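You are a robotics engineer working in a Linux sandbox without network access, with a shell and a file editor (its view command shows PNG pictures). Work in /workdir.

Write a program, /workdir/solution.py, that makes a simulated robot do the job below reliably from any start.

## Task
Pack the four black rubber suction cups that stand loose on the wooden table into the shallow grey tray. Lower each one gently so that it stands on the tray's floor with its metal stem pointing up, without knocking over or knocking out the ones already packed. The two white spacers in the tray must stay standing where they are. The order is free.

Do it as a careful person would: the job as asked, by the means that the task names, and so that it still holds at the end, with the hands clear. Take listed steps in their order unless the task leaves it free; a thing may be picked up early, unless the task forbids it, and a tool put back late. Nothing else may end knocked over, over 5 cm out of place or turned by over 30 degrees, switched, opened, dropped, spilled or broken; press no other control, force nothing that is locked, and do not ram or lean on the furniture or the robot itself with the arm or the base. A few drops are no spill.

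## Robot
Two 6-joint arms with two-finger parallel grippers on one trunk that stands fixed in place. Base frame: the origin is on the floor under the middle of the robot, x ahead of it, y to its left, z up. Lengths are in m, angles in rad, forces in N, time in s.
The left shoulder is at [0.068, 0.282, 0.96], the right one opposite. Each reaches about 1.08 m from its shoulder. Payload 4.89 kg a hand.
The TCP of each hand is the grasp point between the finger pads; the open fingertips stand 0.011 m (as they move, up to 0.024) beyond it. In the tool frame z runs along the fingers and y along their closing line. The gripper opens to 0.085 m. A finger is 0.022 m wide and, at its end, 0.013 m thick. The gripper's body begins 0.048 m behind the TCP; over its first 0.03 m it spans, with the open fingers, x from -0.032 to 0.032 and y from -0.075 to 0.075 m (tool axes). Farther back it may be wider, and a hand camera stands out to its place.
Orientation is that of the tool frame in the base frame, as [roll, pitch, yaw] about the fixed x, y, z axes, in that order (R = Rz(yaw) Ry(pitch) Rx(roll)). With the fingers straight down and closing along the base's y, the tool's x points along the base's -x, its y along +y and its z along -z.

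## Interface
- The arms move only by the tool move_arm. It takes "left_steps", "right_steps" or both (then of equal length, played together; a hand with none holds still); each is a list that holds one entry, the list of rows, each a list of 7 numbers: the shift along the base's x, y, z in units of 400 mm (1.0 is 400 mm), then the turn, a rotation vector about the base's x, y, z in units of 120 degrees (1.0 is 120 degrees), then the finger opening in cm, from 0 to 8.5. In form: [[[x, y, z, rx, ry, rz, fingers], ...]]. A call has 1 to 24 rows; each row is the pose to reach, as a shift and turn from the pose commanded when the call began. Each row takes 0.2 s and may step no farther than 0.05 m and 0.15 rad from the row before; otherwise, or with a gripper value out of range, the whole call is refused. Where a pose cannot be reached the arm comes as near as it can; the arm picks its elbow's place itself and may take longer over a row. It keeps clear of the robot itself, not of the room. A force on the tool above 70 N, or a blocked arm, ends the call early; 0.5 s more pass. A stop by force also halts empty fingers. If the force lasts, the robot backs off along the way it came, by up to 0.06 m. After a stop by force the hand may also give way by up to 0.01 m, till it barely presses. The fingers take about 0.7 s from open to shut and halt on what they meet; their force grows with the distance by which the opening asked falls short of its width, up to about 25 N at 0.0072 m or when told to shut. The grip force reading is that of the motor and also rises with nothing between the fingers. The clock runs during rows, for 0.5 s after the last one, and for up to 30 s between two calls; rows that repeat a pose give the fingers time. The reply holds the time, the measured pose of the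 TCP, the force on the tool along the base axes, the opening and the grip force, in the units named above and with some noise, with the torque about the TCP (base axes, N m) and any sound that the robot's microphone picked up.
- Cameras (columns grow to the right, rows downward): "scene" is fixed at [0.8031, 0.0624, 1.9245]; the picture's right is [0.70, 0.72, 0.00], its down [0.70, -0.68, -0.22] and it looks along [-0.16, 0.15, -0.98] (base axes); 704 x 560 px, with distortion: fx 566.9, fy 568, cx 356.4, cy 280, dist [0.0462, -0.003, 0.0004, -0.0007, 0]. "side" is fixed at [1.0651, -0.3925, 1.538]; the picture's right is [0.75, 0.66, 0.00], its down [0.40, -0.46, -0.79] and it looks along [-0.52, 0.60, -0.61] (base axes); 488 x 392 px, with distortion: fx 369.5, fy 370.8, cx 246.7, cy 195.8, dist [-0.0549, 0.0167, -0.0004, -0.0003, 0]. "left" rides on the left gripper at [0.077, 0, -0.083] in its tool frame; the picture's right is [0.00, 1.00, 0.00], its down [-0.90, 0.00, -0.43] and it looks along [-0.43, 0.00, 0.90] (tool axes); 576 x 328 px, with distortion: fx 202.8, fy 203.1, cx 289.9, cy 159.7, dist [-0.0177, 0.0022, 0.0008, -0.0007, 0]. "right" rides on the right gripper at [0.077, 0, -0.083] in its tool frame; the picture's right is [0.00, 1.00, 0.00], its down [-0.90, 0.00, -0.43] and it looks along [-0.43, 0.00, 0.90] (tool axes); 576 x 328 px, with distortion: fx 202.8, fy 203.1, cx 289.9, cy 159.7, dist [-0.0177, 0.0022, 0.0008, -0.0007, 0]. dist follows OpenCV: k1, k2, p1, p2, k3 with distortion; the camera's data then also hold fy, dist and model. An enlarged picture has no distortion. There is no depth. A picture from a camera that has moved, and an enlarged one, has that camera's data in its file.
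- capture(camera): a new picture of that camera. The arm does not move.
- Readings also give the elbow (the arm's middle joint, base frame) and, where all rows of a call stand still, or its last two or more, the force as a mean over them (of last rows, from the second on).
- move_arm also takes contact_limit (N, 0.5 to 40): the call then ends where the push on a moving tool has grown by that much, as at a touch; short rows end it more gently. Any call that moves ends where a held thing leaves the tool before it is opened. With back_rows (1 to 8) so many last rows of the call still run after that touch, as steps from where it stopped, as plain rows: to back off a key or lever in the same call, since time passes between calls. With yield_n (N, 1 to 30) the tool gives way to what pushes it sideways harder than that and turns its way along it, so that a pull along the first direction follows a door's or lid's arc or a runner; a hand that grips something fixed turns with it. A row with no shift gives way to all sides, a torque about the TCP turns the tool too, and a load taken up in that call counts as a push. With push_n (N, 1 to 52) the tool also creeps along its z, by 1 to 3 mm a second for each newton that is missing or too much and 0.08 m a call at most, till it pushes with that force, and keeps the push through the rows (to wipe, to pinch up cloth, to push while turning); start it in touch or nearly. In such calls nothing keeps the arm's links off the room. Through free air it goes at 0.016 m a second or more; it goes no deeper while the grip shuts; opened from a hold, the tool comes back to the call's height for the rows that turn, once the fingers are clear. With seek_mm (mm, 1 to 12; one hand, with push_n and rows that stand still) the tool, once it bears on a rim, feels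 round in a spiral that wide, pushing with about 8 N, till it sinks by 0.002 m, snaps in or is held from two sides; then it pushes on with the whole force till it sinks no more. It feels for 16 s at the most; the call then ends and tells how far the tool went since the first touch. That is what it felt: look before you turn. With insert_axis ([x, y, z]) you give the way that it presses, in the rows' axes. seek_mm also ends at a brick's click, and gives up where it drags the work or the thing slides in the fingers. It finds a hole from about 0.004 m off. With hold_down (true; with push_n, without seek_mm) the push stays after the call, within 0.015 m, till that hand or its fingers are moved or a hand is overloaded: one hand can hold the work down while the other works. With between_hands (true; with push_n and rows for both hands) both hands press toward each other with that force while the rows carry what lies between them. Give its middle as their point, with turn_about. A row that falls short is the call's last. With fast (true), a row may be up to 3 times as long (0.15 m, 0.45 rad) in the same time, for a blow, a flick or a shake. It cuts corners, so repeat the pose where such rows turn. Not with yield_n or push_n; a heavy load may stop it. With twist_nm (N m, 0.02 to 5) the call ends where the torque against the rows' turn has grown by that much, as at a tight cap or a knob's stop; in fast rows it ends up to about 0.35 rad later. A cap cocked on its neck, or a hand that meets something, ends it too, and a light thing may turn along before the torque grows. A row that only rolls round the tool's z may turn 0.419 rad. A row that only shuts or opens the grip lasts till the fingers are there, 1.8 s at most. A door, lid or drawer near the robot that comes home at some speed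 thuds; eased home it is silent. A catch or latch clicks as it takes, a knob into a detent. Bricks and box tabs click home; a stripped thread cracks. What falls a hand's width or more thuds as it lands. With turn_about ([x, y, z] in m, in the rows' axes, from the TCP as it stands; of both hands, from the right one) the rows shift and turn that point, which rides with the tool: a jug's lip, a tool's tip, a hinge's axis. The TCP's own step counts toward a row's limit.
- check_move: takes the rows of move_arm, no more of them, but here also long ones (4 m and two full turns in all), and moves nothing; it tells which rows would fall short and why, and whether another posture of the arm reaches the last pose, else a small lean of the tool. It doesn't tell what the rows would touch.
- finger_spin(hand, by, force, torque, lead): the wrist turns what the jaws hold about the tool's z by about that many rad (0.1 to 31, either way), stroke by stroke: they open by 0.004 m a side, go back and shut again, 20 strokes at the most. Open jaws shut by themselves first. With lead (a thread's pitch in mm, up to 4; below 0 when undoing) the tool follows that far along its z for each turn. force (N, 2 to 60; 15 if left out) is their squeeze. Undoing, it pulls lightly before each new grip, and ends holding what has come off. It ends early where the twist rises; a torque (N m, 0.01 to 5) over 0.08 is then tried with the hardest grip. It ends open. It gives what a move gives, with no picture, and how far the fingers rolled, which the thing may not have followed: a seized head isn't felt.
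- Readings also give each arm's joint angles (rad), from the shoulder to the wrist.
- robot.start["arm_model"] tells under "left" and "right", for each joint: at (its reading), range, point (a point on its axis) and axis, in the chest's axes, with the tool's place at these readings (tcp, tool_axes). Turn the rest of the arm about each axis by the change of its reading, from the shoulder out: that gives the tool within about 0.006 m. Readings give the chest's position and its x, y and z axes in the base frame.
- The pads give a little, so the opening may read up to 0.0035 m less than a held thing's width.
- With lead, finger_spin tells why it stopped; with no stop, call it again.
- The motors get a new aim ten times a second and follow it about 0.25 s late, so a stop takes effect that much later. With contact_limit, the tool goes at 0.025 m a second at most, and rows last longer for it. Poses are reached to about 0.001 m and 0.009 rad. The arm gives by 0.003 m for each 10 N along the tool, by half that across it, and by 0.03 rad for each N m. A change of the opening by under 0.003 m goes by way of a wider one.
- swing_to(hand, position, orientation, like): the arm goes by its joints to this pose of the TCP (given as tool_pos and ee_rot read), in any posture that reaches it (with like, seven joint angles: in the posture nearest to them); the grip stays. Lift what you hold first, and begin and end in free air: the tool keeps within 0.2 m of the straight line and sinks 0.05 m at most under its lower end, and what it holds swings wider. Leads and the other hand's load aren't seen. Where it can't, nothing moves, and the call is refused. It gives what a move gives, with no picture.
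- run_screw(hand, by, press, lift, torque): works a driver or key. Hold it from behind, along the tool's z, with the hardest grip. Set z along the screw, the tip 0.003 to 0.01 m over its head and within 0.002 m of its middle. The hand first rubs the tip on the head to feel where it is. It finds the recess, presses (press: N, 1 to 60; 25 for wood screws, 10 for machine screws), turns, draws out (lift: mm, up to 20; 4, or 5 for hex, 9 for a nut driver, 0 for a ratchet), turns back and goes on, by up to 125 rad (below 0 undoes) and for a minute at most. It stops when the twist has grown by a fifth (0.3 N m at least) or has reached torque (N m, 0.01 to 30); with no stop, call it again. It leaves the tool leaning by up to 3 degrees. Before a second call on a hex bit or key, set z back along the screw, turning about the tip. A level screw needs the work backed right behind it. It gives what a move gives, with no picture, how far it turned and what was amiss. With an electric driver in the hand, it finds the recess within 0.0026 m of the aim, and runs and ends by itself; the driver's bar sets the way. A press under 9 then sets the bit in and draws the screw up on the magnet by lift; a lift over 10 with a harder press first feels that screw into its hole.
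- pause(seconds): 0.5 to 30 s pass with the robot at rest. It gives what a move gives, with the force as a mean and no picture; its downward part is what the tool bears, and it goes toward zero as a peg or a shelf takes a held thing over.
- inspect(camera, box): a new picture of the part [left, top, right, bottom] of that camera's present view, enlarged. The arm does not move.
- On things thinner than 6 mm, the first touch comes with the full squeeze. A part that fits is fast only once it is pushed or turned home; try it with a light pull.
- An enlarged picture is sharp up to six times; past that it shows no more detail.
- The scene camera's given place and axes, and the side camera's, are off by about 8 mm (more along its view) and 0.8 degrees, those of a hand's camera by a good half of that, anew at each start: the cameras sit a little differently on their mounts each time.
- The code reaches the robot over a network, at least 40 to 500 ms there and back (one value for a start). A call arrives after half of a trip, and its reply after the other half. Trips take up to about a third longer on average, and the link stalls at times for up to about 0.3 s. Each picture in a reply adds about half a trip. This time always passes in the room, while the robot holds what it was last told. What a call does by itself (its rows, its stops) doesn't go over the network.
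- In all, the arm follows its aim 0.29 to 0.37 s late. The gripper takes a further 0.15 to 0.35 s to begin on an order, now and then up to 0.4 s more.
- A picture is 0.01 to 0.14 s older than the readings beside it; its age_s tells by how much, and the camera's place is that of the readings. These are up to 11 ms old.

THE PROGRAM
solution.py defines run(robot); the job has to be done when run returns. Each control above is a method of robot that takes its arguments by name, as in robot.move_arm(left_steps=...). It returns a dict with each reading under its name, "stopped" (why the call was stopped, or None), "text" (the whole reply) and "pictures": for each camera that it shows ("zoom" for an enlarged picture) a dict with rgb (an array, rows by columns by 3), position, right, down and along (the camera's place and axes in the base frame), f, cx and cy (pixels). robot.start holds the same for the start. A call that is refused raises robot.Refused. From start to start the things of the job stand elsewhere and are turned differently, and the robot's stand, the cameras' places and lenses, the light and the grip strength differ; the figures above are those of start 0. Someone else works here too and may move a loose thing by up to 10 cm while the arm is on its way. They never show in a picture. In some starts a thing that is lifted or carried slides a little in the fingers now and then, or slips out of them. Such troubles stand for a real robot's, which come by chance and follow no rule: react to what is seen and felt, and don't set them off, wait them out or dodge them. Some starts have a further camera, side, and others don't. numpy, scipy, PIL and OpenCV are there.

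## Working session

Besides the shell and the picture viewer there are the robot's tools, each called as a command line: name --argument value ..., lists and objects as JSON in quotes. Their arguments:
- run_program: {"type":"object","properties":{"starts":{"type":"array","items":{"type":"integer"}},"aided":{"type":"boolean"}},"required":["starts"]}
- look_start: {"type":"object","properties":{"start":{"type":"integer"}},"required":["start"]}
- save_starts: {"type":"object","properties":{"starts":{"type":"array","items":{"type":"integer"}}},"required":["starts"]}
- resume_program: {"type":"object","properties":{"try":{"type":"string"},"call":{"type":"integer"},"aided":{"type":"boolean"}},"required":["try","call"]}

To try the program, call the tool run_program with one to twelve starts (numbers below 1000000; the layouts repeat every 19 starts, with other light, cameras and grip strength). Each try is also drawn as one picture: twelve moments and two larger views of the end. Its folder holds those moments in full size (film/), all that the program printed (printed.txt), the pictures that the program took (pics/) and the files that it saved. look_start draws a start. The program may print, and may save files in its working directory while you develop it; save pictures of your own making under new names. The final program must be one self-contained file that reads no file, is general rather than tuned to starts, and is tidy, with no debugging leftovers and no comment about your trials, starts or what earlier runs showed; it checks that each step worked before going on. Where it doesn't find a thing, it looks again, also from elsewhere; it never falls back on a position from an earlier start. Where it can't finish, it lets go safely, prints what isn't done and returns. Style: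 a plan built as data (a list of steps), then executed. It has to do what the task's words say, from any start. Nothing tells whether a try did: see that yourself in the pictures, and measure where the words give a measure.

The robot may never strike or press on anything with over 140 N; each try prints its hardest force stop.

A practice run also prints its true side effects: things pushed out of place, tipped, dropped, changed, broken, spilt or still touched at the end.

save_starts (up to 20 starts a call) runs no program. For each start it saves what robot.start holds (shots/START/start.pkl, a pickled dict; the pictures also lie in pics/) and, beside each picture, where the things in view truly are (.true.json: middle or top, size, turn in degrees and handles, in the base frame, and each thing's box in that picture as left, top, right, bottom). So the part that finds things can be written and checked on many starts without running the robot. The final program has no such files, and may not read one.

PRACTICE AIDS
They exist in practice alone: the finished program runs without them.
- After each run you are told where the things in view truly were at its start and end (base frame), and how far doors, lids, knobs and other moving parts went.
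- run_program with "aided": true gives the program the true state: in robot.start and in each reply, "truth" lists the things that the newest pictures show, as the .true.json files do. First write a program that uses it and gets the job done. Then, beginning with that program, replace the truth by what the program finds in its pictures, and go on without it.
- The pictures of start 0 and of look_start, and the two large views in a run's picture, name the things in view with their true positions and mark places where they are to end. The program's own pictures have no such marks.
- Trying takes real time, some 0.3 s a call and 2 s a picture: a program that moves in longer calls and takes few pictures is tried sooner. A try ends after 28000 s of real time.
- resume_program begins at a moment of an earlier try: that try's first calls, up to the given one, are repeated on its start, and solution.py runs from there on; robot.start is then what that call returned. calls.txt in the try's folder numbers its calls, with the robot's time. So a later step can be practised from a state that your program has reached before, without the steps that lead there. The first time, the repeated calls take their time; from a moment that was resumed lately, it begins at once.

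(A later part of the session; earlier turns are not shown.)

```bash
cd /workdir; cat src/a_head.py src/c_robot.py src/d_plan.py
```

```text
"""Pack four suction cups into the tray, stems up.

The fixed cameras give a rough map of the table. The hand cameras, calibrated on the
spot, measure each cup and the tray. A cup is held by two flats of its hexagonal stem,
carried low around the other things and lowered until it is felt to stand. Each plan is
a list of steps that check their results; after a setback the table is surveyed again
and a new plan is built.
"""
from copy import copy
from dataclasses import dataclass
from itertools import permutations, product

import cv2
import numpy as np
from scipy import ndimage
from scipy.optimize import least_squares, minimize
from scipy.spatial import cKDTree
from scipy.spatial.transform import Rotation, Slerp

# Sizes of the things (m). A cup's heights are measured from the middle of its foot.
CUP_COUNT = 4
CUP_RADIUS = 0.0189
CUP_HEIGHT = 0.028
SKIRT = [(CUP_RADIUS, 0.0), (CUP_RADIUS, 0.0015), (0.008, 0.009)]
BELLOWS = [(0.008, 0.010), (0.0115, 0.0125), (0.0115, 0.0138), (0.007, 0.018)]
STEM = [(0.006, 0.018), (0.006, 0.0275), (0.0055, CUP_HEIGHT)]
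STEM_WIDTH = 0.0104  # across the flats
LYING_TILT = np.radians(116)
RIGHTING_TILT = np.radians(35)  # from which a cup sinks back onto its foot
TRAY_HALF = np.array([0.110, 0.055])
TRAY_CORNER = 0.010
TRAY_WALL = 0.003
TRAY_FLOOR = 0.004
TRAY_RIM = 0.014
SPACER_COUNT = 2
SPACER_RADIUS = 0.012
SPACER_HEIGHT = 0.025
CLUTTER_HEIGHT = 0.035  # taken for any other thing on the table

# The hand (m, tool axes).
TIP = 0.0242  # how far the nearly shut fingertips stand beyond the TCP
FINGER_HALF = 0.011
FINGER_THICK = 0.013
FINGER_SLOPE = 0.09  # in a hand's picture the fingers begin this far (tangent) under the axis
TRAVEL_OPENING = 0.030
LEANS = np.radians([0, 10, 20, 30, 40])  # leaning the fingers outward lengthens the reach
MOST_STRETCH = 0.975  # share of the straight arm's length that may be used

# Handling.
TOUCH_FORCE = 2.5
LOW_CARRY = 0.035  # height of a carried cup's foot over the table: just above the other stems
HIGH_CARRY = 0.046  # where it has to pass close to something
MOST_SLIDE = 0.010  # of a cup that is still between the fingers
MOST_TILT = np.radians(4)  # of a cup that counts as standing
ROUNDS = 16  # of survey and plan
MOST_FAILED_SURVEYS = 4  # in a row

# Qualities of a cup's fit to a picture: one that ends the search, and the least that counts.
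GOOD_FIT = 0.88
FAIR_FIT = 0.68

UP = np.array([0.0, 0.0, 1.0])


class Setback(Exception):
    """A step did not have the result it should have."""


# ---------------------------------------------------------------- geometry

def unit(vector):
    return vector / np.linalg.norm(vector)


def heading(angle):
    return np.array([np.cos(angle), np.sin(angle), 0.0])


def turn(rotation_vector):
    return Rotation.from_rotvec(rotation_vector).as_matrix()


def bearing(vector):
    return float(np.arctan2(vector[1], vector[0]))


def wrapped(angle):
    return (angle + np.pi) % (2 * np.pi) - np.pi


def gap(a, b):
    """Level distance between two points."""
    return float(np.hypot(a[0] - b[0], a[1] - b[1]))


def lathe(profile, sides):
    """Corner points of the solid that a list of (radius, height) sweeps round z."""
    angles = np.linspace(0, 2 * np.pi, sides, endpoint=False)
    return np.array([[r * np.cos(a), r * np.sin(a), z] for r, z in profile for a in angles])


def hull(pixels):
    return pixels[cv2.convexHull(pixels.astype(np.float32), returnPoints=False)[:, 0]]


def outside(polygon, pixels):
    """Signed distance of pixels from a convex polygon, above zero outside it."""
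    sides = np.roll(polygon, -1, axis=0) - polygon
    normals = np.stack([sides[:, 1], -sides[:, 0]], axis=1)
    normals /= np.linalg.norm(normals, axis=1, keepdims=True) + 1e-9
    return (pixels @ normals.T - (polygon * normals).sum(axis=1)).max(axis=1)


@dataclass
class Pose:
    """A place and three axes (columns). A cup's z is its stem, its x a corner of the stem."""
    point: np.ndarray
    axes: np.ndarray

    def __matmul__(self, other):
        return Pose(self.carry(other.point), self.axes @ other.axes)

    def inverse(self):
        return Pose(-self.axes.T @ self.point, self.axes.T)

    def carry(self, points):
        return points @ self.axes.T + self.point

    def shifted(self, shift):
        return Pose(self.point + shift, self.axes)

    def nudged(self, six):
        """Shifted and turned in its own axes."""
        return self @ Pose(six[:3], turn(six[3:]))

    @property
    def tilt(self):
        return float(np.arccos(np.clip(self.axes[2, 2], -1, 1)))


CUP_PARTS = [lathe(SKIRT, 48), lathe(BELLOWS, 24), lathe(STEM, 6)]
CUP_MIDDLE = 0.008 * UP


# ---------------------------------------------------------------- the robot

class Camera:
    """A fixed camera, or one that rides on a hand."""

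    def __init__(self, robot, name, hand=None):
        self.robot, self.name, self.hand = robot, name, hand
        self.mount_error = np.zeros(6)
        self.wide = self.mount = self.close = None

    def look(self):
        picture = self.robot.capture(camera=self.name)["pictures"][self.name]
        self.wide = View(picture, self.mount_error, FINGER_SLOPE if self.hand else np.inf)
        if self.hand:
            self.mount = self.hand.pose.inverse() @ self.wide.given
        return self.wide

    def enlarge(self, spot, reach):
        """An enlarged picture of a cup within reach of a spot, or None if that is out of view."""
        view = copy(self.wide)
        if self.hand:
            view.pose = (self.hand.pose @ self.mount).nudged(self.mount_error)
        middle, half = view.project(spot + CUP_MIDDLE), (0.025 + reach) * view.scale(spot)
        if not view.shows(middle, 4):
            return None
        box = np.concatenate([np.maximum(middle - half, 0), np.minimum(middle + half, view.size)])
        reply = self.robot.inspect(camera=self.name, box=[int(round(side)) for side in box])
        self.close = View(reply["pictures"]["zoom"], self.mount_error)
        return self.close

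    def measure(self, spot, reach=0.012, likeliest=None):
        """The pose of the cup within reach of a spot on its support, or None."""
        view = self.enlarge(spot, reach)
        return CupFinder(view).find(likeliest or Pose(spot, np.eye(3)), spot, reach) if view else None


def attitude(yaw, lean):
    """Tool axes with the fingers down and leaning toward yaw, the camera behind them."""
    return turn(yaw * UP) @ turn([0, np.pi - lean, 0])


def way_out(tool):
    """The direction from which the fingers come to a hold: between straight up and along them."""
    return unit(UP - tool.axes[:, 2])


def fingertip(opening):
    """How far the fingertips stand beyond the TCP."""
    return TIP - 1.8 * opening ** 2


def hand_points(opening):
    """Points on the fingers, the body and the camera of a hand, in tool axes."""
    fingers = product((-FINGER_HALF, 0, FINGER_HALF), opening / 2 + np.array([0, FINGER_THICK]),
                      (fingertip(opening), 0.008, -0.01))
    body = product((-0.032, 0, 0.032), (0, 0.025, 0.05, 0.075), (-0.048,))
    camera = product((0.055, 0.1), (0, 0.022), (-0.062, -0.095))
    half = np.array([*fingers, *body, *camera])
    return np.vstack([half, half * [1, -1, 1]])


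class Hand:
    """One arm: its readings, its reach and its moves."""

    def __init__(self, robot, name):
        self.robot, self.name, self.reading = robot, name, robot.start
        self.camera = Camera(robot, name, self)
        self.calibrated = False
        self.opening = min(self.width, 0.085)
        model = robot.start["arm_model"][name]
        points, axes = np.array(model["point"]), np.array(model["axis"])
        self.base = np.array(robot.start["chest position"]) + points[0]
        in_plane = points - np.outer((points - points[0]) @ axes[1], axes[1])
        self.arm_length = np.linalg.norm(in_plane[3] - in_plane[1]) + np.linalg.norm(in_plane[4] - in_plane[3])
        self.side_offset = (points[5] - points[0]) @ axes[1]
        self.wrist_link = abs((points[6] - points[5]) @ axes[5])
        self.wrist_to_tcp = abs((np.array(model["tcp"]) - points[5]) @ axes[6])
        self.home = Pose(self.base + [0.32, 0.03 * np.sign(self.base[1]), 0.24], attitude(0, 0))

    @property
    def pose(self):
        return Pose(np.array(self.reading[self.name + "_tool_pos"], float),
                    Rotation.from_euler("xyz", self.reading[self.name + "_ee_rot"]).as_matrix())

    @property
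    def width(self):
        return self.reading[self.name + "_opening"]

    def stretch(self, pose):
        """How much of the straight arm's length a pose takes."""
        wrist = pose.point - self.wrist_to_tcp * pose.axes[:, 2] - self.base
        outward = bearing(wrist) - np.arcsin(np.clip(self.side_offset / np.hypot(*wrist[:2]), -1, 1))
        normal = heading(outward + np.pi / 2)
        link = self.wrist_link * unit(np.cross(pose.axes[:, 2], normal))
        return np.linalg.norm(wrist - self.side_offset * normal - link) / self.arm_length

    def strain(self, pose):
        """How awkward a pose is for the arm; infinite if it is out of bounds."""
        stretch = self.stretch(pose)
        swing = abs(wrapped(bearing(pose.axes[:, 1]) - np.pi / 2 - bearing(pose.point - self.base)))
        if stretch > MOST_STRETCH or swing > np.radians(125) or self.stretch(pose.shifted(0.06 * way_out(pose))) > 0.99:
            return np.inf
        return (max(stretch - 0.93, 0) / 0.035) ** 2 + 0.5 * swing ** 2

    def lookout(self, spot, distance, yaw):
        """A pose from which the camera sees a spot from that far, clear of the fingers."""
        ahead = np.array([0.077, 0, -0.083]) + distance * np.array([-0.2, 0, 0.98])
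        poses = [Pose(spot - axes @ ahead, axes) for axes in (attitude(yaw, lean) for lean in LEANS)]
        pose = next((pose for pose in poses if self.stretch(pose) < 0.95), poses[-1])
        while self.stretch(pose) > 0.965:
            pose = pose.shifted(-0.005 * heading(bearing(pose.point - self.base)))
        return pose

    def send(self, origin, poses, **guard):
        """One call of rows; returns why it was stopped, or None."""
        rows = [[*(pose.point - origin.point) / 0.4,
                 *Rotation.from_matrix(pose.axes @ origin.axes.T).as_rotvec() / np.radians(120),
                 100 * self.opening] for pose in poses]
        self.reading = self.robot.move_arm(**{self.name + "_steps": [np.array(rows).tolist()]}, **guard)
        return self.reading["stopped"]

    def move(self, *path, pace=0.045):
        """Through the poses, starting and ending softly, at most pace (m) a row."""
        path = [self.pose, *path]
        points = np.array([pose.point for pose in path])
        turns = Rotation.from_matrix([pose.axes for pose in path])
        rows = np.maximum(np.linalg.norm(np.diff(points, axis=0), axis=1) / pace,
                          (turns[1:] * turns[:-1].inv()).magnitude() / (2.8 * pace))
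        marks = np.concatenate([[0], np.cumsum(rows + 1e-6)])
        axes_at, origin = Slerp(marks, turns), path[0]
        legs = np.linspace(0, marks[-1], int(marks[-1] / 16) + 2)
        for begin, end in zip(legs, legs[1:]):
            speeds = np.ones(int(end - begin) + 4)
            speeds[:3] *= (0.25, 0.5, 0.75)
            speeds[-3:] *= (0.75, 0.5, 0.25)
            stops = np.minimum(begin + (end - begin) * np.cumsum(speeds) / speeds.sum(), end)
            poses = [Pose(np.array([np.interp(stop, marks, axis) for axis in points.T]), axes_at(stop).as_matrix())
                     for stop in stops]
            stopped = self.send(origin, poses + poses[-1:] * 2)
            if stopped:
                raise Setback(stopped)
            origin = poses[-1]
        if np.linalg.norm(self.pose.point - path[-1].point) > 0.012:
            raise Setback(f"the {self.name} hand fell short of its goal")

    def settle(self, pose, within=0.0012):
        """Take out what play in the joints has left of the way to a pose."""
        for _ in range(3):
            if np.linalg.norm(self.pose.point - pose.point) > within:
                self.move(pose, pace=0.01)

    def creep(self, shift, pace):
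        """Slowly along a shift, pace (m) a row; says whether a touch ended it."""
        goal = self.pose.point + shift
        for left in range(int(np.linalg.norm(shift) / pace / 24) + 1, 0, -1):
            origin = self.pose
            part = (goal - origin.point) / left
            count = int(min(np.linalg.norm(part) / pace + 1, 24))
            stopped = self.send(origin, [origin.shifted(part * (row + 1) / count) for row in range(count)],
                                contact_limit=TOUCH_FORCE)
            if stopped and "left the tool" in stopped:
                raise Setback(stopped)
            if stopped:
                return True
        return False

    def grip(self, opening):
        self.opening = opening
        self.send(self.pose, [self.pose] * 2)

    def rise(self, height):
        """Straight up to a height, drawing in where the arm would not reach."""
        pose = self.pose.shifted(max(height - self.pose.point[2], 0) * UP)
        clear = self.pose.shifted(min(pose.point[2] - self.pose.point[2], 0.025) * UP)
        while self.stretch(pose) > 0.985:
            pose = pose.shifted(-0.005 * heading(bearing(pose.point - self.base)))
        if pose.point[2] > self.pose.point[2] + 0.004:
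            self.move(clear, pose, pace=0.025)


# ---------------------------------------------------------------- room to move

class Chart:
    """Where the table is bare, from the pictures so far."""
    HALF, CELL = 0.9, 0.004

    def __init__(self, middle):
        self.middle = middle
        self.bare = np.zeros((int(round(2 * self.HALF / self.CELL)) + 1,) * 2, bool)
        self.clutter, self.inland = np.zeros((0, 3)), np.zeros(self.bare.shape)

    def note(self, view, cups, tray):
        """Enter a picture. The cups and the tray are kept track of elsewhere."""
        top = TopView(view, self.middle, self.HALF, self.CELL)
        bare = top.of(Colours(view).foreign) < 0.3
        for cup in cups:
            bare |= np.linalg.norm((top.points - cup.point)[..., :2], axis=-1) < 0.036
        if tray:
            bare |= tray_distance(tray.inverse().carry(top.points)[..., :2]) < 0.018
        sight = view.pose.point - top.points
        steep = top.seen & (sight[..., 2] > 0.55 * np.linalg.norm(sight, axis=-1))
        self.bare[steep] = bare[steep]
        solid = ndimage.binary_opening(self.bare, iterations=11)
        table = np.zeros(self.bare.shape, np.uint8)
        if solid.any():
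            cv2.fillConvexPoly(table, cv2.convexHull(np.argwhere(solid)[:, ::-1].astype(np.int32)), 1)
        self.inland = ndimage.distance_transform_edt(table) * self.CELL
        things = ~self.bare & (self.inland > 0.02)
        things &= ndimage.uniform_filter(np.float32(things), 3) > 0.3
        self.clutter = top.points[things] - self.middle + CLUTTER_HEIGHT * UP

    def tops(self):
        return self.clutter + self.middle

    def from_edge(self, points):
        """How far inside the table's edge points lie."""
        return sample(self.inland, ((points - self.middle)[..., 1::-1] + self.HALF) / self.CELL)


def clearance(points, tops):
    """Least distance of points from things that reach from the table up to the points tops."""
    tops = tops[np.linalg.norm(tops[:, :2] - points[:, :2].mean(axis=0), axis=1) < 0.16]
    apart = points[:, None] - tops
    apart[..., 2] = np.maximum(apart[..., 2], 0)
    return np.linalg.norm(apart, axis=-1).min(initial=0.1)


def plan_slots(tray, spacers, packed, count):
    """Places on the tray's floor for more cups, as far from everything as can be."""
    to_tray = tray.inverse()
    discs = [(to_tray.carry(foot)[:2], SPACER_RADIUS + 0.005) for foot in spacers]
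    discs += [(to_tray.carry(cup.point)[:2], CUP_RADIUS) for cup in packed]
    limit = TRAY_HALF - TRAY_WALL - CUP_RADIUS

    def rooms(flat):
        slots = flat.reshape(-1, 2)
        pairs = np.linalg.norm(slots[:, None] - slots, axis=-1)[np.triu_indices(count, 1)] - 2 * CUP_RADIUS
        beside = [np.linalg.norm(slots - middle, axis=1) - radius - CUP_RADIUS for middle, radius in discs]
        return np.concatenate([(limit - slots).ravel(), (limit + slots).ravel(), pairs, *beside])

    guesses = np.random.default_rng(0).uniform(-limit, limit, (16, count, 2))
    results = [minimize(lambda mm: np.logaddexp.reduce(-1000 * rooms(mm / 1000)), 1000 * guess.ravel()).x / 1000
               for guess in guesses]
    best = max(results, key=lambda flat: rooms(flat).min())
    return [tray.carry(np.array([*slot, TRAY_FLOOR])) for slot in best.reshape(-1, 2)]


@dataclass
class Hold:
    """A way to hold a cup."""
    tool: Pose  # the tool in the cup's axes
    width: float  # of what the fingers shut on
    opening: float  # with which they come and go
    cost: float
    slant: np.ndarray  # the cup's axes when it is let go, but for a turn about the vertical


def stem_holds(lean):
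    """The six holds across the stem's flats with the fingers leaning that far."""
    tip = (0.019 + 0.0047 * np.tan(lean)) * UP
    return [Hold(Pose(tip - TIP * axes[:, 2], axes), STEM_WIDTH, TRAVEL_OPENING, (lean / 0.35) ** 2, np.eye(3))
            for axes in (attitude(yaw, lean) for yaw in np.radians(np.arange(0, 360, 60)))]


def rim_holds(cup, lean, rest_tilt, cost):
    """The two holds across a fallen cup's rim with the hand leaning that far toward its stem.

    The rim sits near the corner of the pads that comes down as the cup is turned up.
    """
    yaw, width = bearing(cup.axes[:, 2]), 2 * CUP_RADIUS
    slant = turn((rest_tilt - cup.tilt) * heading(yaw + np.pi / 2)) @ cup.axes
    tools = [Pose(cup.point, attitude(yaw + np.pi, lean) @ turn(spin * UP)) for spin in (0, np.pi)]
    shift = tools[0].axes @ [0.005 * (rest_tilt < LYING_TILT), 0, 0.0045 - fingertip(width)]
    return [Hold(cup.inverse() @ tool.shifted(shift), width, width + 0.014, cost, slant) for tool in tools]


def ways_to_hold(cup, into_tray):
    """Groups of like holds. A fallen cup is stood up on the table, or laid where that can be done."""
    groups = [stem_holds(lean) for lean in LEANS]
    if cup.tilt > np.radians(45) and not into_tray:
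        groups.append(rim_holds(cup, cup.tilt - np.radians(76), RIGHTING_TILT, 3))
        groups += [rim_holds(cup, lean, LYING_TILT, 15) for lean in np.radians([0, -20, 20])]
    return groups


@dataclass
class Errand:
    """One cup's way from where it is to where it is to stand."""
    hand: Hand
    cup: Pose
    goal: np.ndarray
    hold: Hold = None
    rest: Pose = None  # the cup's pose when it is let go
```

```bash
cd /workdir; cat src/e_job.py | head -420
```

```text
# ---------------------------------------------------------------- the job

class Job:
    """What is known of the table, and the steps that plans are made of."""

    def __init__(self, robot):
        self.hands = [Hand(robot, "left"), Hand(robot, "right")]
        self.fixed = [Camera(robot, name) for name in ("scene", "side") if name in robot.start["pictures"]]
        self.ahead = np.array(robot.start["chest position"]) + [0.7, 0, 0]
        self.level = None  # the table's height
        self.level_felt = False
        self.chart = self.tray = self.carrying = None
        self.spacers, self.loose, self.packed = [], [], []
        self.overview = []  # (fixed camera, where it saw a cup) of the last survey
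        self.set_down = []  # where cups were lowered and let go
        self.sought = []  # where errands began
        self.tried = []  # tool poses in which a cup was reached for

    # What is known.

    def at_level(self, point, height=0.0):
        return np.array([point[0], point[1], self.level + height])

    def over_tray(self, points):
        """Level distance from the tray's outer wall, below zero inside."""
        return tray_distance(self.tray.inverse().carry(points)[..., :2])

    def support(self, point):
        """The spot on the table or the tray's floor under a point."""
        return self.at_level(point, TRAY_FLOOR if self.tray and self.over_tray(point) < 0 else 0.0)

    def stands(self, cup):
        """Whether a cup is upright on the table or the tray's floor."""
        return cup.tilt < MOST_TILT and abs(cup.point[2] - self.support(cup.point)[2]) < 0.005

    def is_packed(self, cup):
        return (self.stands(cup) and self.over_tray(cup.point) < 0.002 - TRAY_WALL - CUP_RADIUS
                and any(gap(cup.point, spot) < 0.008 for spot in self.set_down))

    def tops(self, but=None, rim=True):
        """Points on top of all that stands on the table, but for one cup."""
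        parts = [self.chart.tops()]
        parts += [cup.carry(part[::2]) for cup in self.loose + self.packed if cup is not but for part in CUP_PARTS]
        parts += [foot + lathe([(SPACER_RADIUS, SPACER_HEIGHT), (0.005, SPACER_HEIGHT)], 16) for foot in self.spacers]
        if rim:
            corners = hull(tray_outline(0)[:, :2])
            wall = np.linspace(corners, np.roll(corners, 1, axis=0), 2)
            wall = np.vstack([np.linspace(a, b, int(gap(a, b) / 0.004) + 1) for a, b in zip(*wall)])
            parts.append(self.tray.carry(np.column_stack([wall, np.full(len(wall), TRAY_RIM)])))
        return np.vstack(parts)

    def free_spot(self, near, hand, but=None):
        """A bare place on the table, in easy reach and close to a point."""
        steps = np.arange(-0.4, 0.4, 0.01)
        spots = self.at_level(near) + np.array([[x, y, 0] for x, y in product(steps, steps)])
        room = np.minimum.reduce([cKDTree(self.tops(but)[:, :2]).query(spots[:, :2])[0],
                                  self.chart.from_edge(spots) - 0.02, self.over_tray(spots)])
        cost = (np.linalg.norm(spots - near, axis=1) + 20 * np.maximum(0.07 - room, 0)
                + 5 * np.maximum(np.linalg.norm(spots - hand.base, axis=1) - 0.68, 0))
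        return spots[cost.argmin()]

    def awkwardness(self, hand, tool, opening, tops):
        """The arm's strain in a pose, plus a cost for coming close to things."""
        strain = hand.strain(tool)
        if strain == np.inf:
            return np.inf
        points = tool.carry(hand_points(opening))
        if points[:, 2].min() < self.support(tool.point)[2] + 0.002:
            return np.inf
        return strain + 30 * max(1 - clearance(points, tops) / 0.012, 0) ** 2

    def best_rest(self, hand, hold, goal, tops):
        """The handiest way to let go of a cup at a goal, as (cost, the cup's pose)."""
        foot = goal + CUP_RADIUS * np.hypot(*hold.slant[:2, 2]) * UP
        yaw = bearing(goal - hand.base) - bearing(hold.slant @ hold.tool.axes[:, 1]) + np.pi / 2
        rests = [Pose(foot, turn((yaw + swing) * UP) @ hold.slant) for swing in np.radians(np.arange(-90, 91, 15))]
        return min(((self.awkwardness(hand, rest @ hold.tool, hold.opening, tops), rest) for rest in rests),
                   key=lambda pair: pair[0])

    def best_hold(self, hand, cup, goal):
        """The handiest way to bring a cup to a goal, as (cost, hold, the cup's pose there)."""
        tops, options = self.tops(but=cup), []

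        def cost_of(hold):
            tool = cup @ hold.tool
            repeats = sum(gap(tool.point, old.point) < 0.004 and np.abs(tool.axes - old.axes).max() < 0.12
                          for old in self.tried)
            return hold.cost + 2 * repeats + self.awkwardness(hand, tool, hold.opening, tops)

        for holds in ways_to_hold(cup, self.over_tray(goal) < 0):
            hold = min(holds, key=cost_of)
            cost, rest = self.best_rest(hand, hold, goal, tops)
            options.append((cost_of(hold) + cost, hold, rest))
        return min(options, key=lambda option: option[0])

    def route(self, errand, start):
        """A smooth, low way for the cup's foot that keeps off other things and the table's edge."""
        ends = np.array([start[:2], errand.goal[:2]])
        pulls = np.array(list(product(np.linspace(-1, 1, 9), repeat=2))) * np.clip(gap(*ends), 0.08, 0.25)
        share = np.linspace(0, 1, 41)[:, None, None, None]
        ways = ((1 - share) ** 2 * (ends[0] + share * (2 * ends[0] + 3 * pulls[:, None]))
                + share ** 2 * (ends[1] + (1 - share) * (2 * ends[1] + 3 * pulls[None]))).reshape(41, -1, 2)
        ways = np.concatenate([ways, np.full(ways.shape[:2] + (1,), self.level)], axis=-1)
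        things = cKDTree(self.tops(but=errand.cup, rim=False)[:, :2])
        room = things.query(ways[..., :2], distance_upper_bound=0.08)[0] - CUP_RADIUS
        wall = self.over_tray(ways)
        reach = np.linalg.norm(ways - errand.hand.base, axis=-1)
        risk = (1 + 40 * np.maximum(1 - room / 0.035, 0) ** 2
                + 12 * np.clip((CUP_RADIUS + 0.012 - np.abs(wall)) / 0.012, 0, 1)
                + 40 * np.maximum(1 - self.chart.from_edge(ways) / 0.07, 0) ** 2
                + 2000 * np.maximum(reach - max(reach[0, 0], reach[-1, 0], 0.8), 0))
        best = ((risk[1:] + risk[:-1]) * np.linalg.norm(np.diff(ways, axis=0), axis=-1)).sum(axis=0).argmin()
        tight = room[:, best] < np.where(wall[:, best] < 0, 0.007, 0.015)
        tight = ndimage.uniform_filter1d(ndimage.maximum_filter1d(np.float32(tight), 9), 5)
        return ways[:, best] + np.outer(LOW_CARRY + tight * (HIGH_CARRY - LOW_CARRY), UP)

    # Looking.

    def go_look(self, hand, spot, distance, yaw):
        """Bring one hand's camera over a spot, with the other hand out of the way."""
        for other in self.hands:
            if other is not hand:
                self.park(other)
        self.lift_clear(hand)
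        hand.opening = TRAVEL_OPENING
        hand.move(hand.lookout(spot, distance, yaw))

    def sight(self, hand, near, distance=0.2, swing=0.0):
        """Measure the cup that is nearest to where one was last seen; says how far off it was."""
        aim = near.point
        for aside in (swing, swing / 2, 0.6, -0.6):
            self.go_look(hand, self.support(aim), distance, bearing(aim - hand.base) + aside)
            view = hand.camera.look()
            spots = [spot for spot in dark_spots(view, self.at_level(near.point), 0.16)
                     if all(gap(spot, cup.point) > 0.02 for cup in self.packed + self.loose if cup is not near)]
            spots.sort(key=lambda spot: gap(spot, near.point))
            for spot in spots[:3]:
                cup = hand.camera.measure(self.support(spot))
                if cup:
                    moved = gap(cup.point, near.point)
                    near.point, near.axes = cup.point, cup.axes
                    self.chart.note(view, self.loose + self.packed, self.tray)
                    return moved
            aim, distance = spots[0] if spots else near.point, 0.22
        raise Setback("a cup is no longer where it was seen")

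    def search(self, camera):
        """Add what one picture shows to the survey."""
        view, seen = camera.look(), []

        def is_new(spot):
            return (0.3 < min(gap(spot, hand.base) for hand in self.hands) < 1.15
                    and all(gap(spot, cup.point) > 0.055 for cup in self.loose + self.packed)
                    and not (self.tray and self.over_tray(spot) < 0.01))

        levels = self.ahead[2] + np.array([0, -0.15, -0.3, 0.15]) if self.level is None else [self.level]
        for level in levels:
            for spot in filter(is_new, dark_spots(view, np.append(self.ahead[:2], level), Chart.HALF)):
                if len(self.loose + self.packed + seen) < CUP_COUNT:
                    seen += filter(None, [camera.measure(spot, 0.02)])
            if seen:
                break
        if self.level is None:
            if not seen:
                return
            self.level = float(np.median([cup.point[2] for cup in seen]))
        for cup in seen:
            height = self.level + CUP_RADIUS * np.sin(cup.tilt)
            self.loose.append(Pose(view.on_level(view.project(cup.point), height), cup.axes))
            if not camera.hand:
                self.overview.append((camera, self.loose[-1].point))
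        self.tray = self.tray or find_tray(view, self.at_level(self.ahead), 0.7)
        self.chart = self.chart or Chart(self.at_level(self.ahead))
        self.chart.note(view, self.loose + self.packed, self.tray)

    def sweep(self, enough):
        """Search the table with the hands' cameras until enough is found."""
        for hand, (x, y) in product(self.hands, ((-0.05, 0.15), (0.17, 0.15), (0.17, 0.55), (-0.05, 0.55))):
            if not enough():
                spot = self.ahead + [x, y * np.sign(hand.base[1]), 0]
                self.go_look(hand, spot if self.level is None else self.at_level(spot), 0.32, 0)
                self.search(hand.camera)
        return enough()

    # Steps that prepare and end the work.

    def lift_clear(self, hand):
        if self.level is not None:
            hand.rise(self.level + 0.09)

    def park(self, hand):
        if np.linalg.norm(hand.pose.point - hand.home.point) > 0.02:
            self.lift_clear(hand)
            hand.move(hand.home)

    def survey(self):
        """Find the tray and the cups with the fixed cameras, or failing that with the hands'."""
        self.chart, self.tray, self.loose, self.packed, self.overview = None, None, [], [], []
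        for camera in self.fixed:
            if not self.tray or len(self.loose) < CUP_COUNT:
                self.search(camera)
        if not self.sweep(lambda: self.tray and (self.loose or any(hand.calibrated for hand in self.hands))):
            raise Setback("the tray or the cups cannot be seen")

    def seek_missing_cups(self):
        """If all cups that were seen are packed but some are missing, search with the hands."""
        if not self.sweep(lambda: self.loose or len(self.packed) >= CUP_COUNT):
            raise Setback("a cup cannot be found")

    def feel_level(self, hand, cup):
        """Touch the bare table beside a cup with shut fingers to learn its height."""
        expected = cup.point[2] - self.support(cup.point)[2] + self.level
        spot = self.free_spot(cup.point, hand)
        over = Pose(np.append(spot[:2], expected + TIP + 0.014), attitude(bearing(spot - hand.base), 0))
        hand.opening = 0.008
        hand.move(over.shifted(0.05 * UP), over, pace=0.03)
        touched = hand.creep(-0.028 * UP, 0.0008)
        level = hand.pose.point[2] - TIP
        hand.rise(expected + 0.09)
        if not touched or abs(level - expected) > 0.012:
            raise Setback("the table was not felt where it was seen")
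        self.tray.point[2] = self.chart.middle[2] = self.level = level
        self.level_felt = True

    def calibrate(self, hand):
        """Find how a hand's camera sits on its mount, from three sides of one cup."""
        if hand.calibrated:
            return
        cup = min(self.loose + self.packed, key=lambda cup: gap(cup.point, hand.base) + cup.tilt)
        sightings = []
        for swing in (0, -0.7, 0.7, 0, -0.7, 0.7):
            if self.sight(hand, cup, 0.17 if sightings else 0.2, swing) > 0.014:
                sightings = []
            view = hand.camera.close
            sightings.append((view.given, view.pose.inverse().carry(cup.point)))
            if len(sightings) == 3:
                break
        if not self.level_felt:
            self.feel_level(hand, cup)
        foot = self.support(cup.point)[2] + CUP_RADIUS * np.sin(cup.tilt)
        off_rim = abs(self.over_tray(cup.point)) > 0.01
        foot_slack = 0.0003 if cup.tilt < MOST_TILT and off_rim else 0.01

        def misses(guess):
            error, place = guess[:6], guess[6:]
            seen = [given.nudged(error).carry(local) - place for given, local in sightings]
            return np.concatenate([np.ravel(seen) / 0.0004, error / ([0.004] * 3 + [0.006] * 3),
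                                   [(place[2] - foot) / foot_slack]])

        fit = least_squares(misses, np.append(np.zeros(6), cup.point), x_scale=0.001)
        if len(sightings) < 3 or np.abs(fit.fun).max() > 4:
            raise Setback("the views of a cup do not agree")
        hand.camera.mount_error, hand.calibrated = fit.x[:6], True
        cup.point = fit.x[6:]

    def inspect_tray(self):
        """Measure the tray and the spacers, and tell the packed cups from the loose ones."""
        hand = min(self.hands, key=lambda hand: (not hand.calibrated, gap(hand.base, self.tray.point)))
        self.calibrate(hand)
        across = wrapped(2 * bearing(self.tray.axes[:, 1])) / 2
        for swing in (0, 0.4, -0.4):
            self.go_look(hand, self.tray.point, 0.26, across + swing)
            view = hand.camera.look()
            tray = find_tray(view, self.tray.point, 0.2)
            self.spacers = find_spacers(view, tray) if tray else []
            if len(self.spacers) == SPACER_COUNT:
                break
        if not tray:
            raise Setback("the tray is no longer where it was seen")
        survey_error, self.tray = self.tray.point - tray.point, tray
        spots = [spot for spot in dark_spots(view, tray.point, 0.2) if self.over_tray(spot) < 0.03]
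        cups = [cup for cup in (hand.camera.measure(self.support(spot)) for spot in spots) if cup]
        others = self.loose + self.packed
        for cup in cups:
            gaps = [min(gap(other.point, cup.point), gap(other.point - survey_error, cup.point)) for other in others]
            if min(gaps, default=np.inf) < 0.03:
                del others[int(np.argmin(gaps))]
        self.packed = [cup for cup in cups if self.is_packed(cup)]
        self.loose = others + [cup for cup in cups if not self.is_packed(cup)]
        self.chart.note(view, self.loose + self.packed, tray)

    def confirm_overview(self):
        """With the hands parked, the fixed cameras must show the cups where the survey had them."""
        for camera, spot in self.overview:
            if not camera.measure(spot, 0.004):
                self.packed = [cup for cup in self.packed if gap(cup.point, spot) > 0.025]
                raise Setback("a packed cup was moved")

    # Steps of an errand.

    def find_cup(self, errand):
        """Look at the cup from close by, and choose the hold."""
        self.sought.append(errand.cup.point)
        self.calibrate(errand.hand)
        if self.sight(errand.hand, errand.cup) > 0.04:
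            self.sight(errand.hand, errand.cup)
        cost, errand.hold, errand.rest = self.best_hold(errand.hand, errand.cup, errand.goal)
        if cost == np.inf:
            errand.goal = self.free_spot((errand.cup.point + errand.goal) / 2, errand.hand, but=errand.cup)
            cost, errand.hold, errand.rest = self.best_hold(errand.hand, errand.cup, errand.goal)
        if cost == np.inf:
            raise Setback("a cup is out of reach")

    def check_cup(self, errand, within):
        """Measure the cup afresh; it must not have been moved."""
        cup = errand.hand.camera.measure(self.support(errand.cup.point), 0.008, errand.cup)
        if not cup or np.linalg.norm(cup.point - errand.cup.point) > within:
            raise Setback("the cup is not seen where it was")
        errand.cup.point = cup.point

    def grasp_pose(self, errand):
        """Where the tool takes the cup; one that stands is known to be level on its support."""
        cup = errand.cup
        if self.stands(cup):
            cup = Pose(self.support(cup.point), turn(bearing(cup.axes[:, 0]) * UP))
        return cup @ errand.hold.tool

    def reach_for_cup(self, errand):
        """Bring the open fingers round the cup, watching it on the way."""
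        hand, tool = errand.hand, self.grasp_pose(errand)
        self.tried.append(tool)
        hand.opening = errand.hold.opening
        back = way_out(tool)
        lowest = tool.carry(hand_points(hand.opening))[:, 2].min()
        standoff = back * max(self.level + CLUTTER_HEIGHT - lowest, 0.02) / back[2]
        hand.move(tool.shifted(standoff + 0.03 * back), tool.shifted(standoff), pace=0.03)
        self.check_cup(errand, 0.005)
        tool = self.grasp_pose(errand)
        hand.settle(tool.shifted(standoff), 0.003)
        if hand.creep(tool.point - hand.pose.point, 0.0025):
            raise Setback("the fingers met something on their way down")
        self.check_cup(errand, 0.003)
        hand.settle(self.grasp_pose(errand))

    def holds_cup(self, errand):
        return abs(errand.hand.width - errand.hold.width) < 0.004

    def take_cup(self, errand):
        """Shut the fingers, which centres the cup between them."""
        hand = errand.hand
        standing = self.grasp_pose(errand) @ errand.hold.tool.inverse()
        hand.grip(0)
        if not self.holds_cup(errand):
            hand.grip(errand.hold.opening)
            raise Setback("the fingers did not shut on the cup as they should")
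        offset = hand.pose.inverse().carry(standing.point) * [1, 0, 1]
        errand.hold.tool = Pose(offset, errand.hold.tool.axes.T).inverse()
        self.carrying = errand

    def check_hold(self, errand):
        if not self.holds_cup(errand):
            raise Setback("the cup slipped out of the fingers")

    def carry_cup(self, errand):
        """Lift the cup a little and bring it over its goal."""
        hand, tool = errand.hand, errand.hold.tool
        cup = hand.pose @ tool.inverse()
        way = self.route(errand, cup.point)
        turns = Slerp([0, 1], Rotation.from_matrix([cup.axes, errand.rest.axes]))(np.linspace(0, 1, len(way)))
        path = [Pose(point, axes) for point, axes in zip(way, turns.as_matrix())]
        path = [pose.shifted(CUP_RADIUS * np.sin(min(pose.tilt, np.pi / 2)) * UP) @ tool for pose in path]
        hand.move(path[0], pace=0.01)
        self.check_hold(errand)
        hand.move(*path[1:], pace=0.025)
        self.check_hold(errand)

    def check_tray(self, errand):
        """See that the tray and the packed cups are still in their places before a cup joins them."""
        if self.over_tray(errand.goal) > 0:
            return
        view = errand.hand.camera.look()
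        tray = find_tray(view, self.tray.point, 0.2)
        if tray and gap(tray.point, self.tray.point) > 0.01:
            self.tray = tray
            raise Setback("the tray was moved")
        if any(bared_share(view, cup) > 0.65 for cup in self.packed):
            raise Setback("a packed cup was moved")

    def lower_cup(self, errand):
        """Down until the cup is felt to stand, which is early if it has slid in the fingers."""
        hand = errand.hand
        tool = errand.rest @ errand.hold.tool
        near = tool.shifted(MOST_SLIDE * UP)
        blocked = hand.creep(near.point - hand.pose.point, 0.002)
        self.check_hold(errand)
        if blocked:
            raise Setback("the cup met something on its way down")
        hand.settle(near, 0.002)
        touched = hand.creep(tool.point - 0.004 * UP - hand.pose.point, 0.0007)
        self.check_hold(errand)
        if not touched:
            raise Setback("the cup was not felt to stand")

    def let_go(self, errand):
        errand.hand.grip(errand.hold.opening - 0.004)
        self.carrying = None

    def release_cup(self, errand):
        self.let_go(errand)
        self.set_down.append(errand.goal)
        errand.hand.rise(errand.hand.pose.point[2] + 0.05)

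    def confirm_cup(self, errand):
        """See that the cup stands where it was put."""
        cup = errand.hand.camera.measure(errand.goal)
        if not cup or not self.stands(cup):
            raise Setback("the cup is not seen standing where it was put")
        errand.cup.point, errand.cup.axes = cup.point, cup.axes
        if self.is_packed(cup):
            self.packed.append(errand.cup)
            self.loose = [other for other in self.loose if other is not errand.cup]

    def divert(self, errand):
        """Make a free spot on the table the goal of a cup that is still held."""
        errand.goal = self.free_spot(errand.hand.pose.point, errand.hand, but=errand.cup)
        errand.rest = self.best_rest(errand.hand, errand.hold, errand.goal, self.tops(but=errand.cup))[1]

    # Plans: lists of (step, its arguments).
```

```bash
cd /workdir; cat src/e_job.py | tail -n +420; cat src/z_dev.py
```

```text
    # Plans: lists of (step, its arguments).

    def parking_plan(self):
        return [(self.park, hand) for hand in self.hands]

    def survey_plan(self):
        return self.parking_plan() + [(self.survey,), (self.inspect_tray,), (self.seek_missing_cups,)]

    def packing_plan(self):
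        """Each loose cup gets the nearest slot and the handier arm.

        Cups over the tray go first, and those whose errands have failed go last.
        """
        slots = plan_slots(self.tray, self.spacers, self.packed, max(CUP_COUNT - len(self.packed), len(self.loose)))
        slots = min(permutations(slots, len(self.loose)),
                    key=lambda order: sum(gap(cup.point, slot) ** 2 for cup, slot in zip(self.loose, order)))
        errands = []
        for cup, slot in zip(self.loose, slots):
            hand = min(self.hands, key=lambda hand: (self.best_hold(hand, cup, slot)[0] - hand.calibrated,
                                                     gap(cup.point, hand.base)))
            errands.append(Errand(hand, cup, slot))
        errands.sort(key=lambda errand: (self.over_tray(errand.cup.point) > CUP_RADIUS,
                                         sum(gap(errand.cup.point, spot) < 0.01 for spot in self.sought),
                                         not errand.hand.calibrated, errand.hand.name,
                                         gap(errand.goal, self.tray.point)))
        steps = [self.find_cup, self.reach_for_cup, self.take_cup, self.carry_cup,
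                 self.check_tray, self.lower_cup, self.release_cup, self.confirm_cup]
        return [(step, errand) for errand in errands for step in steps]

    def closing_plan(self):
        return self.parking_plan() + [(self.confirm_overview,)]

    def rescue_plan(self):
        """After a setback: a cup that is still held is set down on the table."""
        errand = self.carrying
        if errand is None:
            return []
        if not self.holds_cup(errand):
            return [(self.let_go, errand)]
        return [(step, errand) for step in (self.divert, self.carry_cup, self.lower_cup, self.release_cup)]

    def left_undone(self):
        counts = [(self.packed, CUP_COUNT, "cups"), (self.spacers, SPACER_COUNT, "spacers")]
        return [f"only {len(seen)} of {count} {name} are seen standing in the tray"
                for seen, count, name in counts if len(seen) < count]


def execute(plan):
    """Run the steps in order; says whether all of them worked."""
    for step, *arguments in plan:
        try:
            step(*arguments)
        except Exception as setback:  # a refused call or an unreadable picture is a setback too
            print(f"{step.__name__}: {setback}")
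            return False
    return True


def run(robot):
    job, failed_surveys = Job(robot), 0
    for _ in range(ROUNDS):
        if not execute(job.survey_plan()):
            failed_surveys += 1
            if failed_surveys == MOST_FAILED_SURVEYS:
                break
        elif job.loose:
            failed_surveys = 0
            execute(job.packing_plan())
            for _ in range(2):
                execute(job.rescue_plan())
            if job.carrying:
                execute([(job.let_go, job.carrying)])
        elif execute(job.closing_plan()):
            break
    execute(job.parking_plan())
    undone = job.left_undone()
    print("Not done: " + "; ".join(undone) if undone else "All four cups stand in the tray.")


# ---- development tracing
import time as _t
def _f(p): return np.round(1000*np.asarray(p),1).tolist()
def _d(c): return None if c is None else '%s t%.1f y%.0f'%(_f(c.point),np.degrees(c.tilt),np.degrees(bearing(c.axes[:,0]))%60)
_q=[0]
_quality=CupFinder.quality
def _qq(self,cup):
    q=_quality(self,cup);_q[0]=max(_q[0],q);return q
CupFinder.quality=_qq
_measure=Camera.measure
def _m(self,spot,*a):
    _q[0]=0;c=_measure(self,spot,*a);print('    measure',self.name,_f(spot),'->',_d(c),'q%.2f'%_q[0]);return c
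Camera.measure=_m
def _wrap(name):
    f=getattr(Job,name)
    def g(self,*a,**k):
        t=_t.process_time()
        try: return f(self,*a,**k)
        finally:
            e=a[0] if a and isinstance(a[0],Errand) else None
            h=e.hand if e else a[0] if a and isinstance(a[0],Hand) else None
            s='%s clock %s cpu %.1f'%(name,max(x.reading['clock'] for x in self.hands),_t.process_time()-t)
            if h: s+=' %s %s w%.1f F%s'%(h.name,_f(h.pose.point),1000*h.width,h.reading[h.name+'_contact_force'])
            if name=='find_cup' and e.hold: s+=' w%.0f slant %.0f'%(1000*e.hold.width,np.degrees(e.rest.tilt))+' lean %.0f goal %s stretch %.3f %.3f'%(180-np.degrees(e.hold.tool.tilt),_f(e.goal),h.stretch(e.cup@e.hold.tool),h.stretch(e.rest@e.hold.tool))
            if name=='reach_for_cup': s+=' err %s'%_f(h.pose.point-self.grasp_pose(e).point)
            if name=='lower_cup': s+=' err %s'%_f(h.pose.point-(e.rest@e.hold.tool).point)
            if name=='calibrate': s+=' mount %s'%_f(h.camera.mount_error)
            if name in('survey','feel_level','inspect_tray') and self.tray: s+=' level %.4f tray %s %.1f spacers %s loose %s packed %d'%(self.level,_f(self.tray.point),np.degrees(bearing(self.tray.axes[:,0])),[_f(x[:2]) for x in self.spacers],[_f(c.point[:2]) for c in self.loose],len(self.packed))
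            if not(name=='calibrate' and _t.process_time()-t<.01): print(s)
    g.__name__=name;setattr(Job,name,g)
for _n in 'survey feel_level calibrate inspect_tray find_cup reach_for_cup take_cup carry_cup check_tray lower_cup release_cup confirm_cup divert packing_plan'.split(): _wrap(_n)
_route=Job.route
def _r(self,e,s):
    w=_route(self,e,s);print('    route',[np.round(1000*p).astype(int).tolist() for p in w[::8]],'max z',round(w[:,2].max(),3));return w
Job.route=_r
_run=run
def run(robot):
    import sys,io,contextlib
    out=sys.stdout
    with open('trace.txt','w',buffering=1) as f, contextlib.redirect_stdout(f): _run(robot)
    import re
    print(''.join(l[:150].rstrip()+'\n' for l in open('trace.txt') if re.match(r'\w+:|All|Not|DROP',l)))
```

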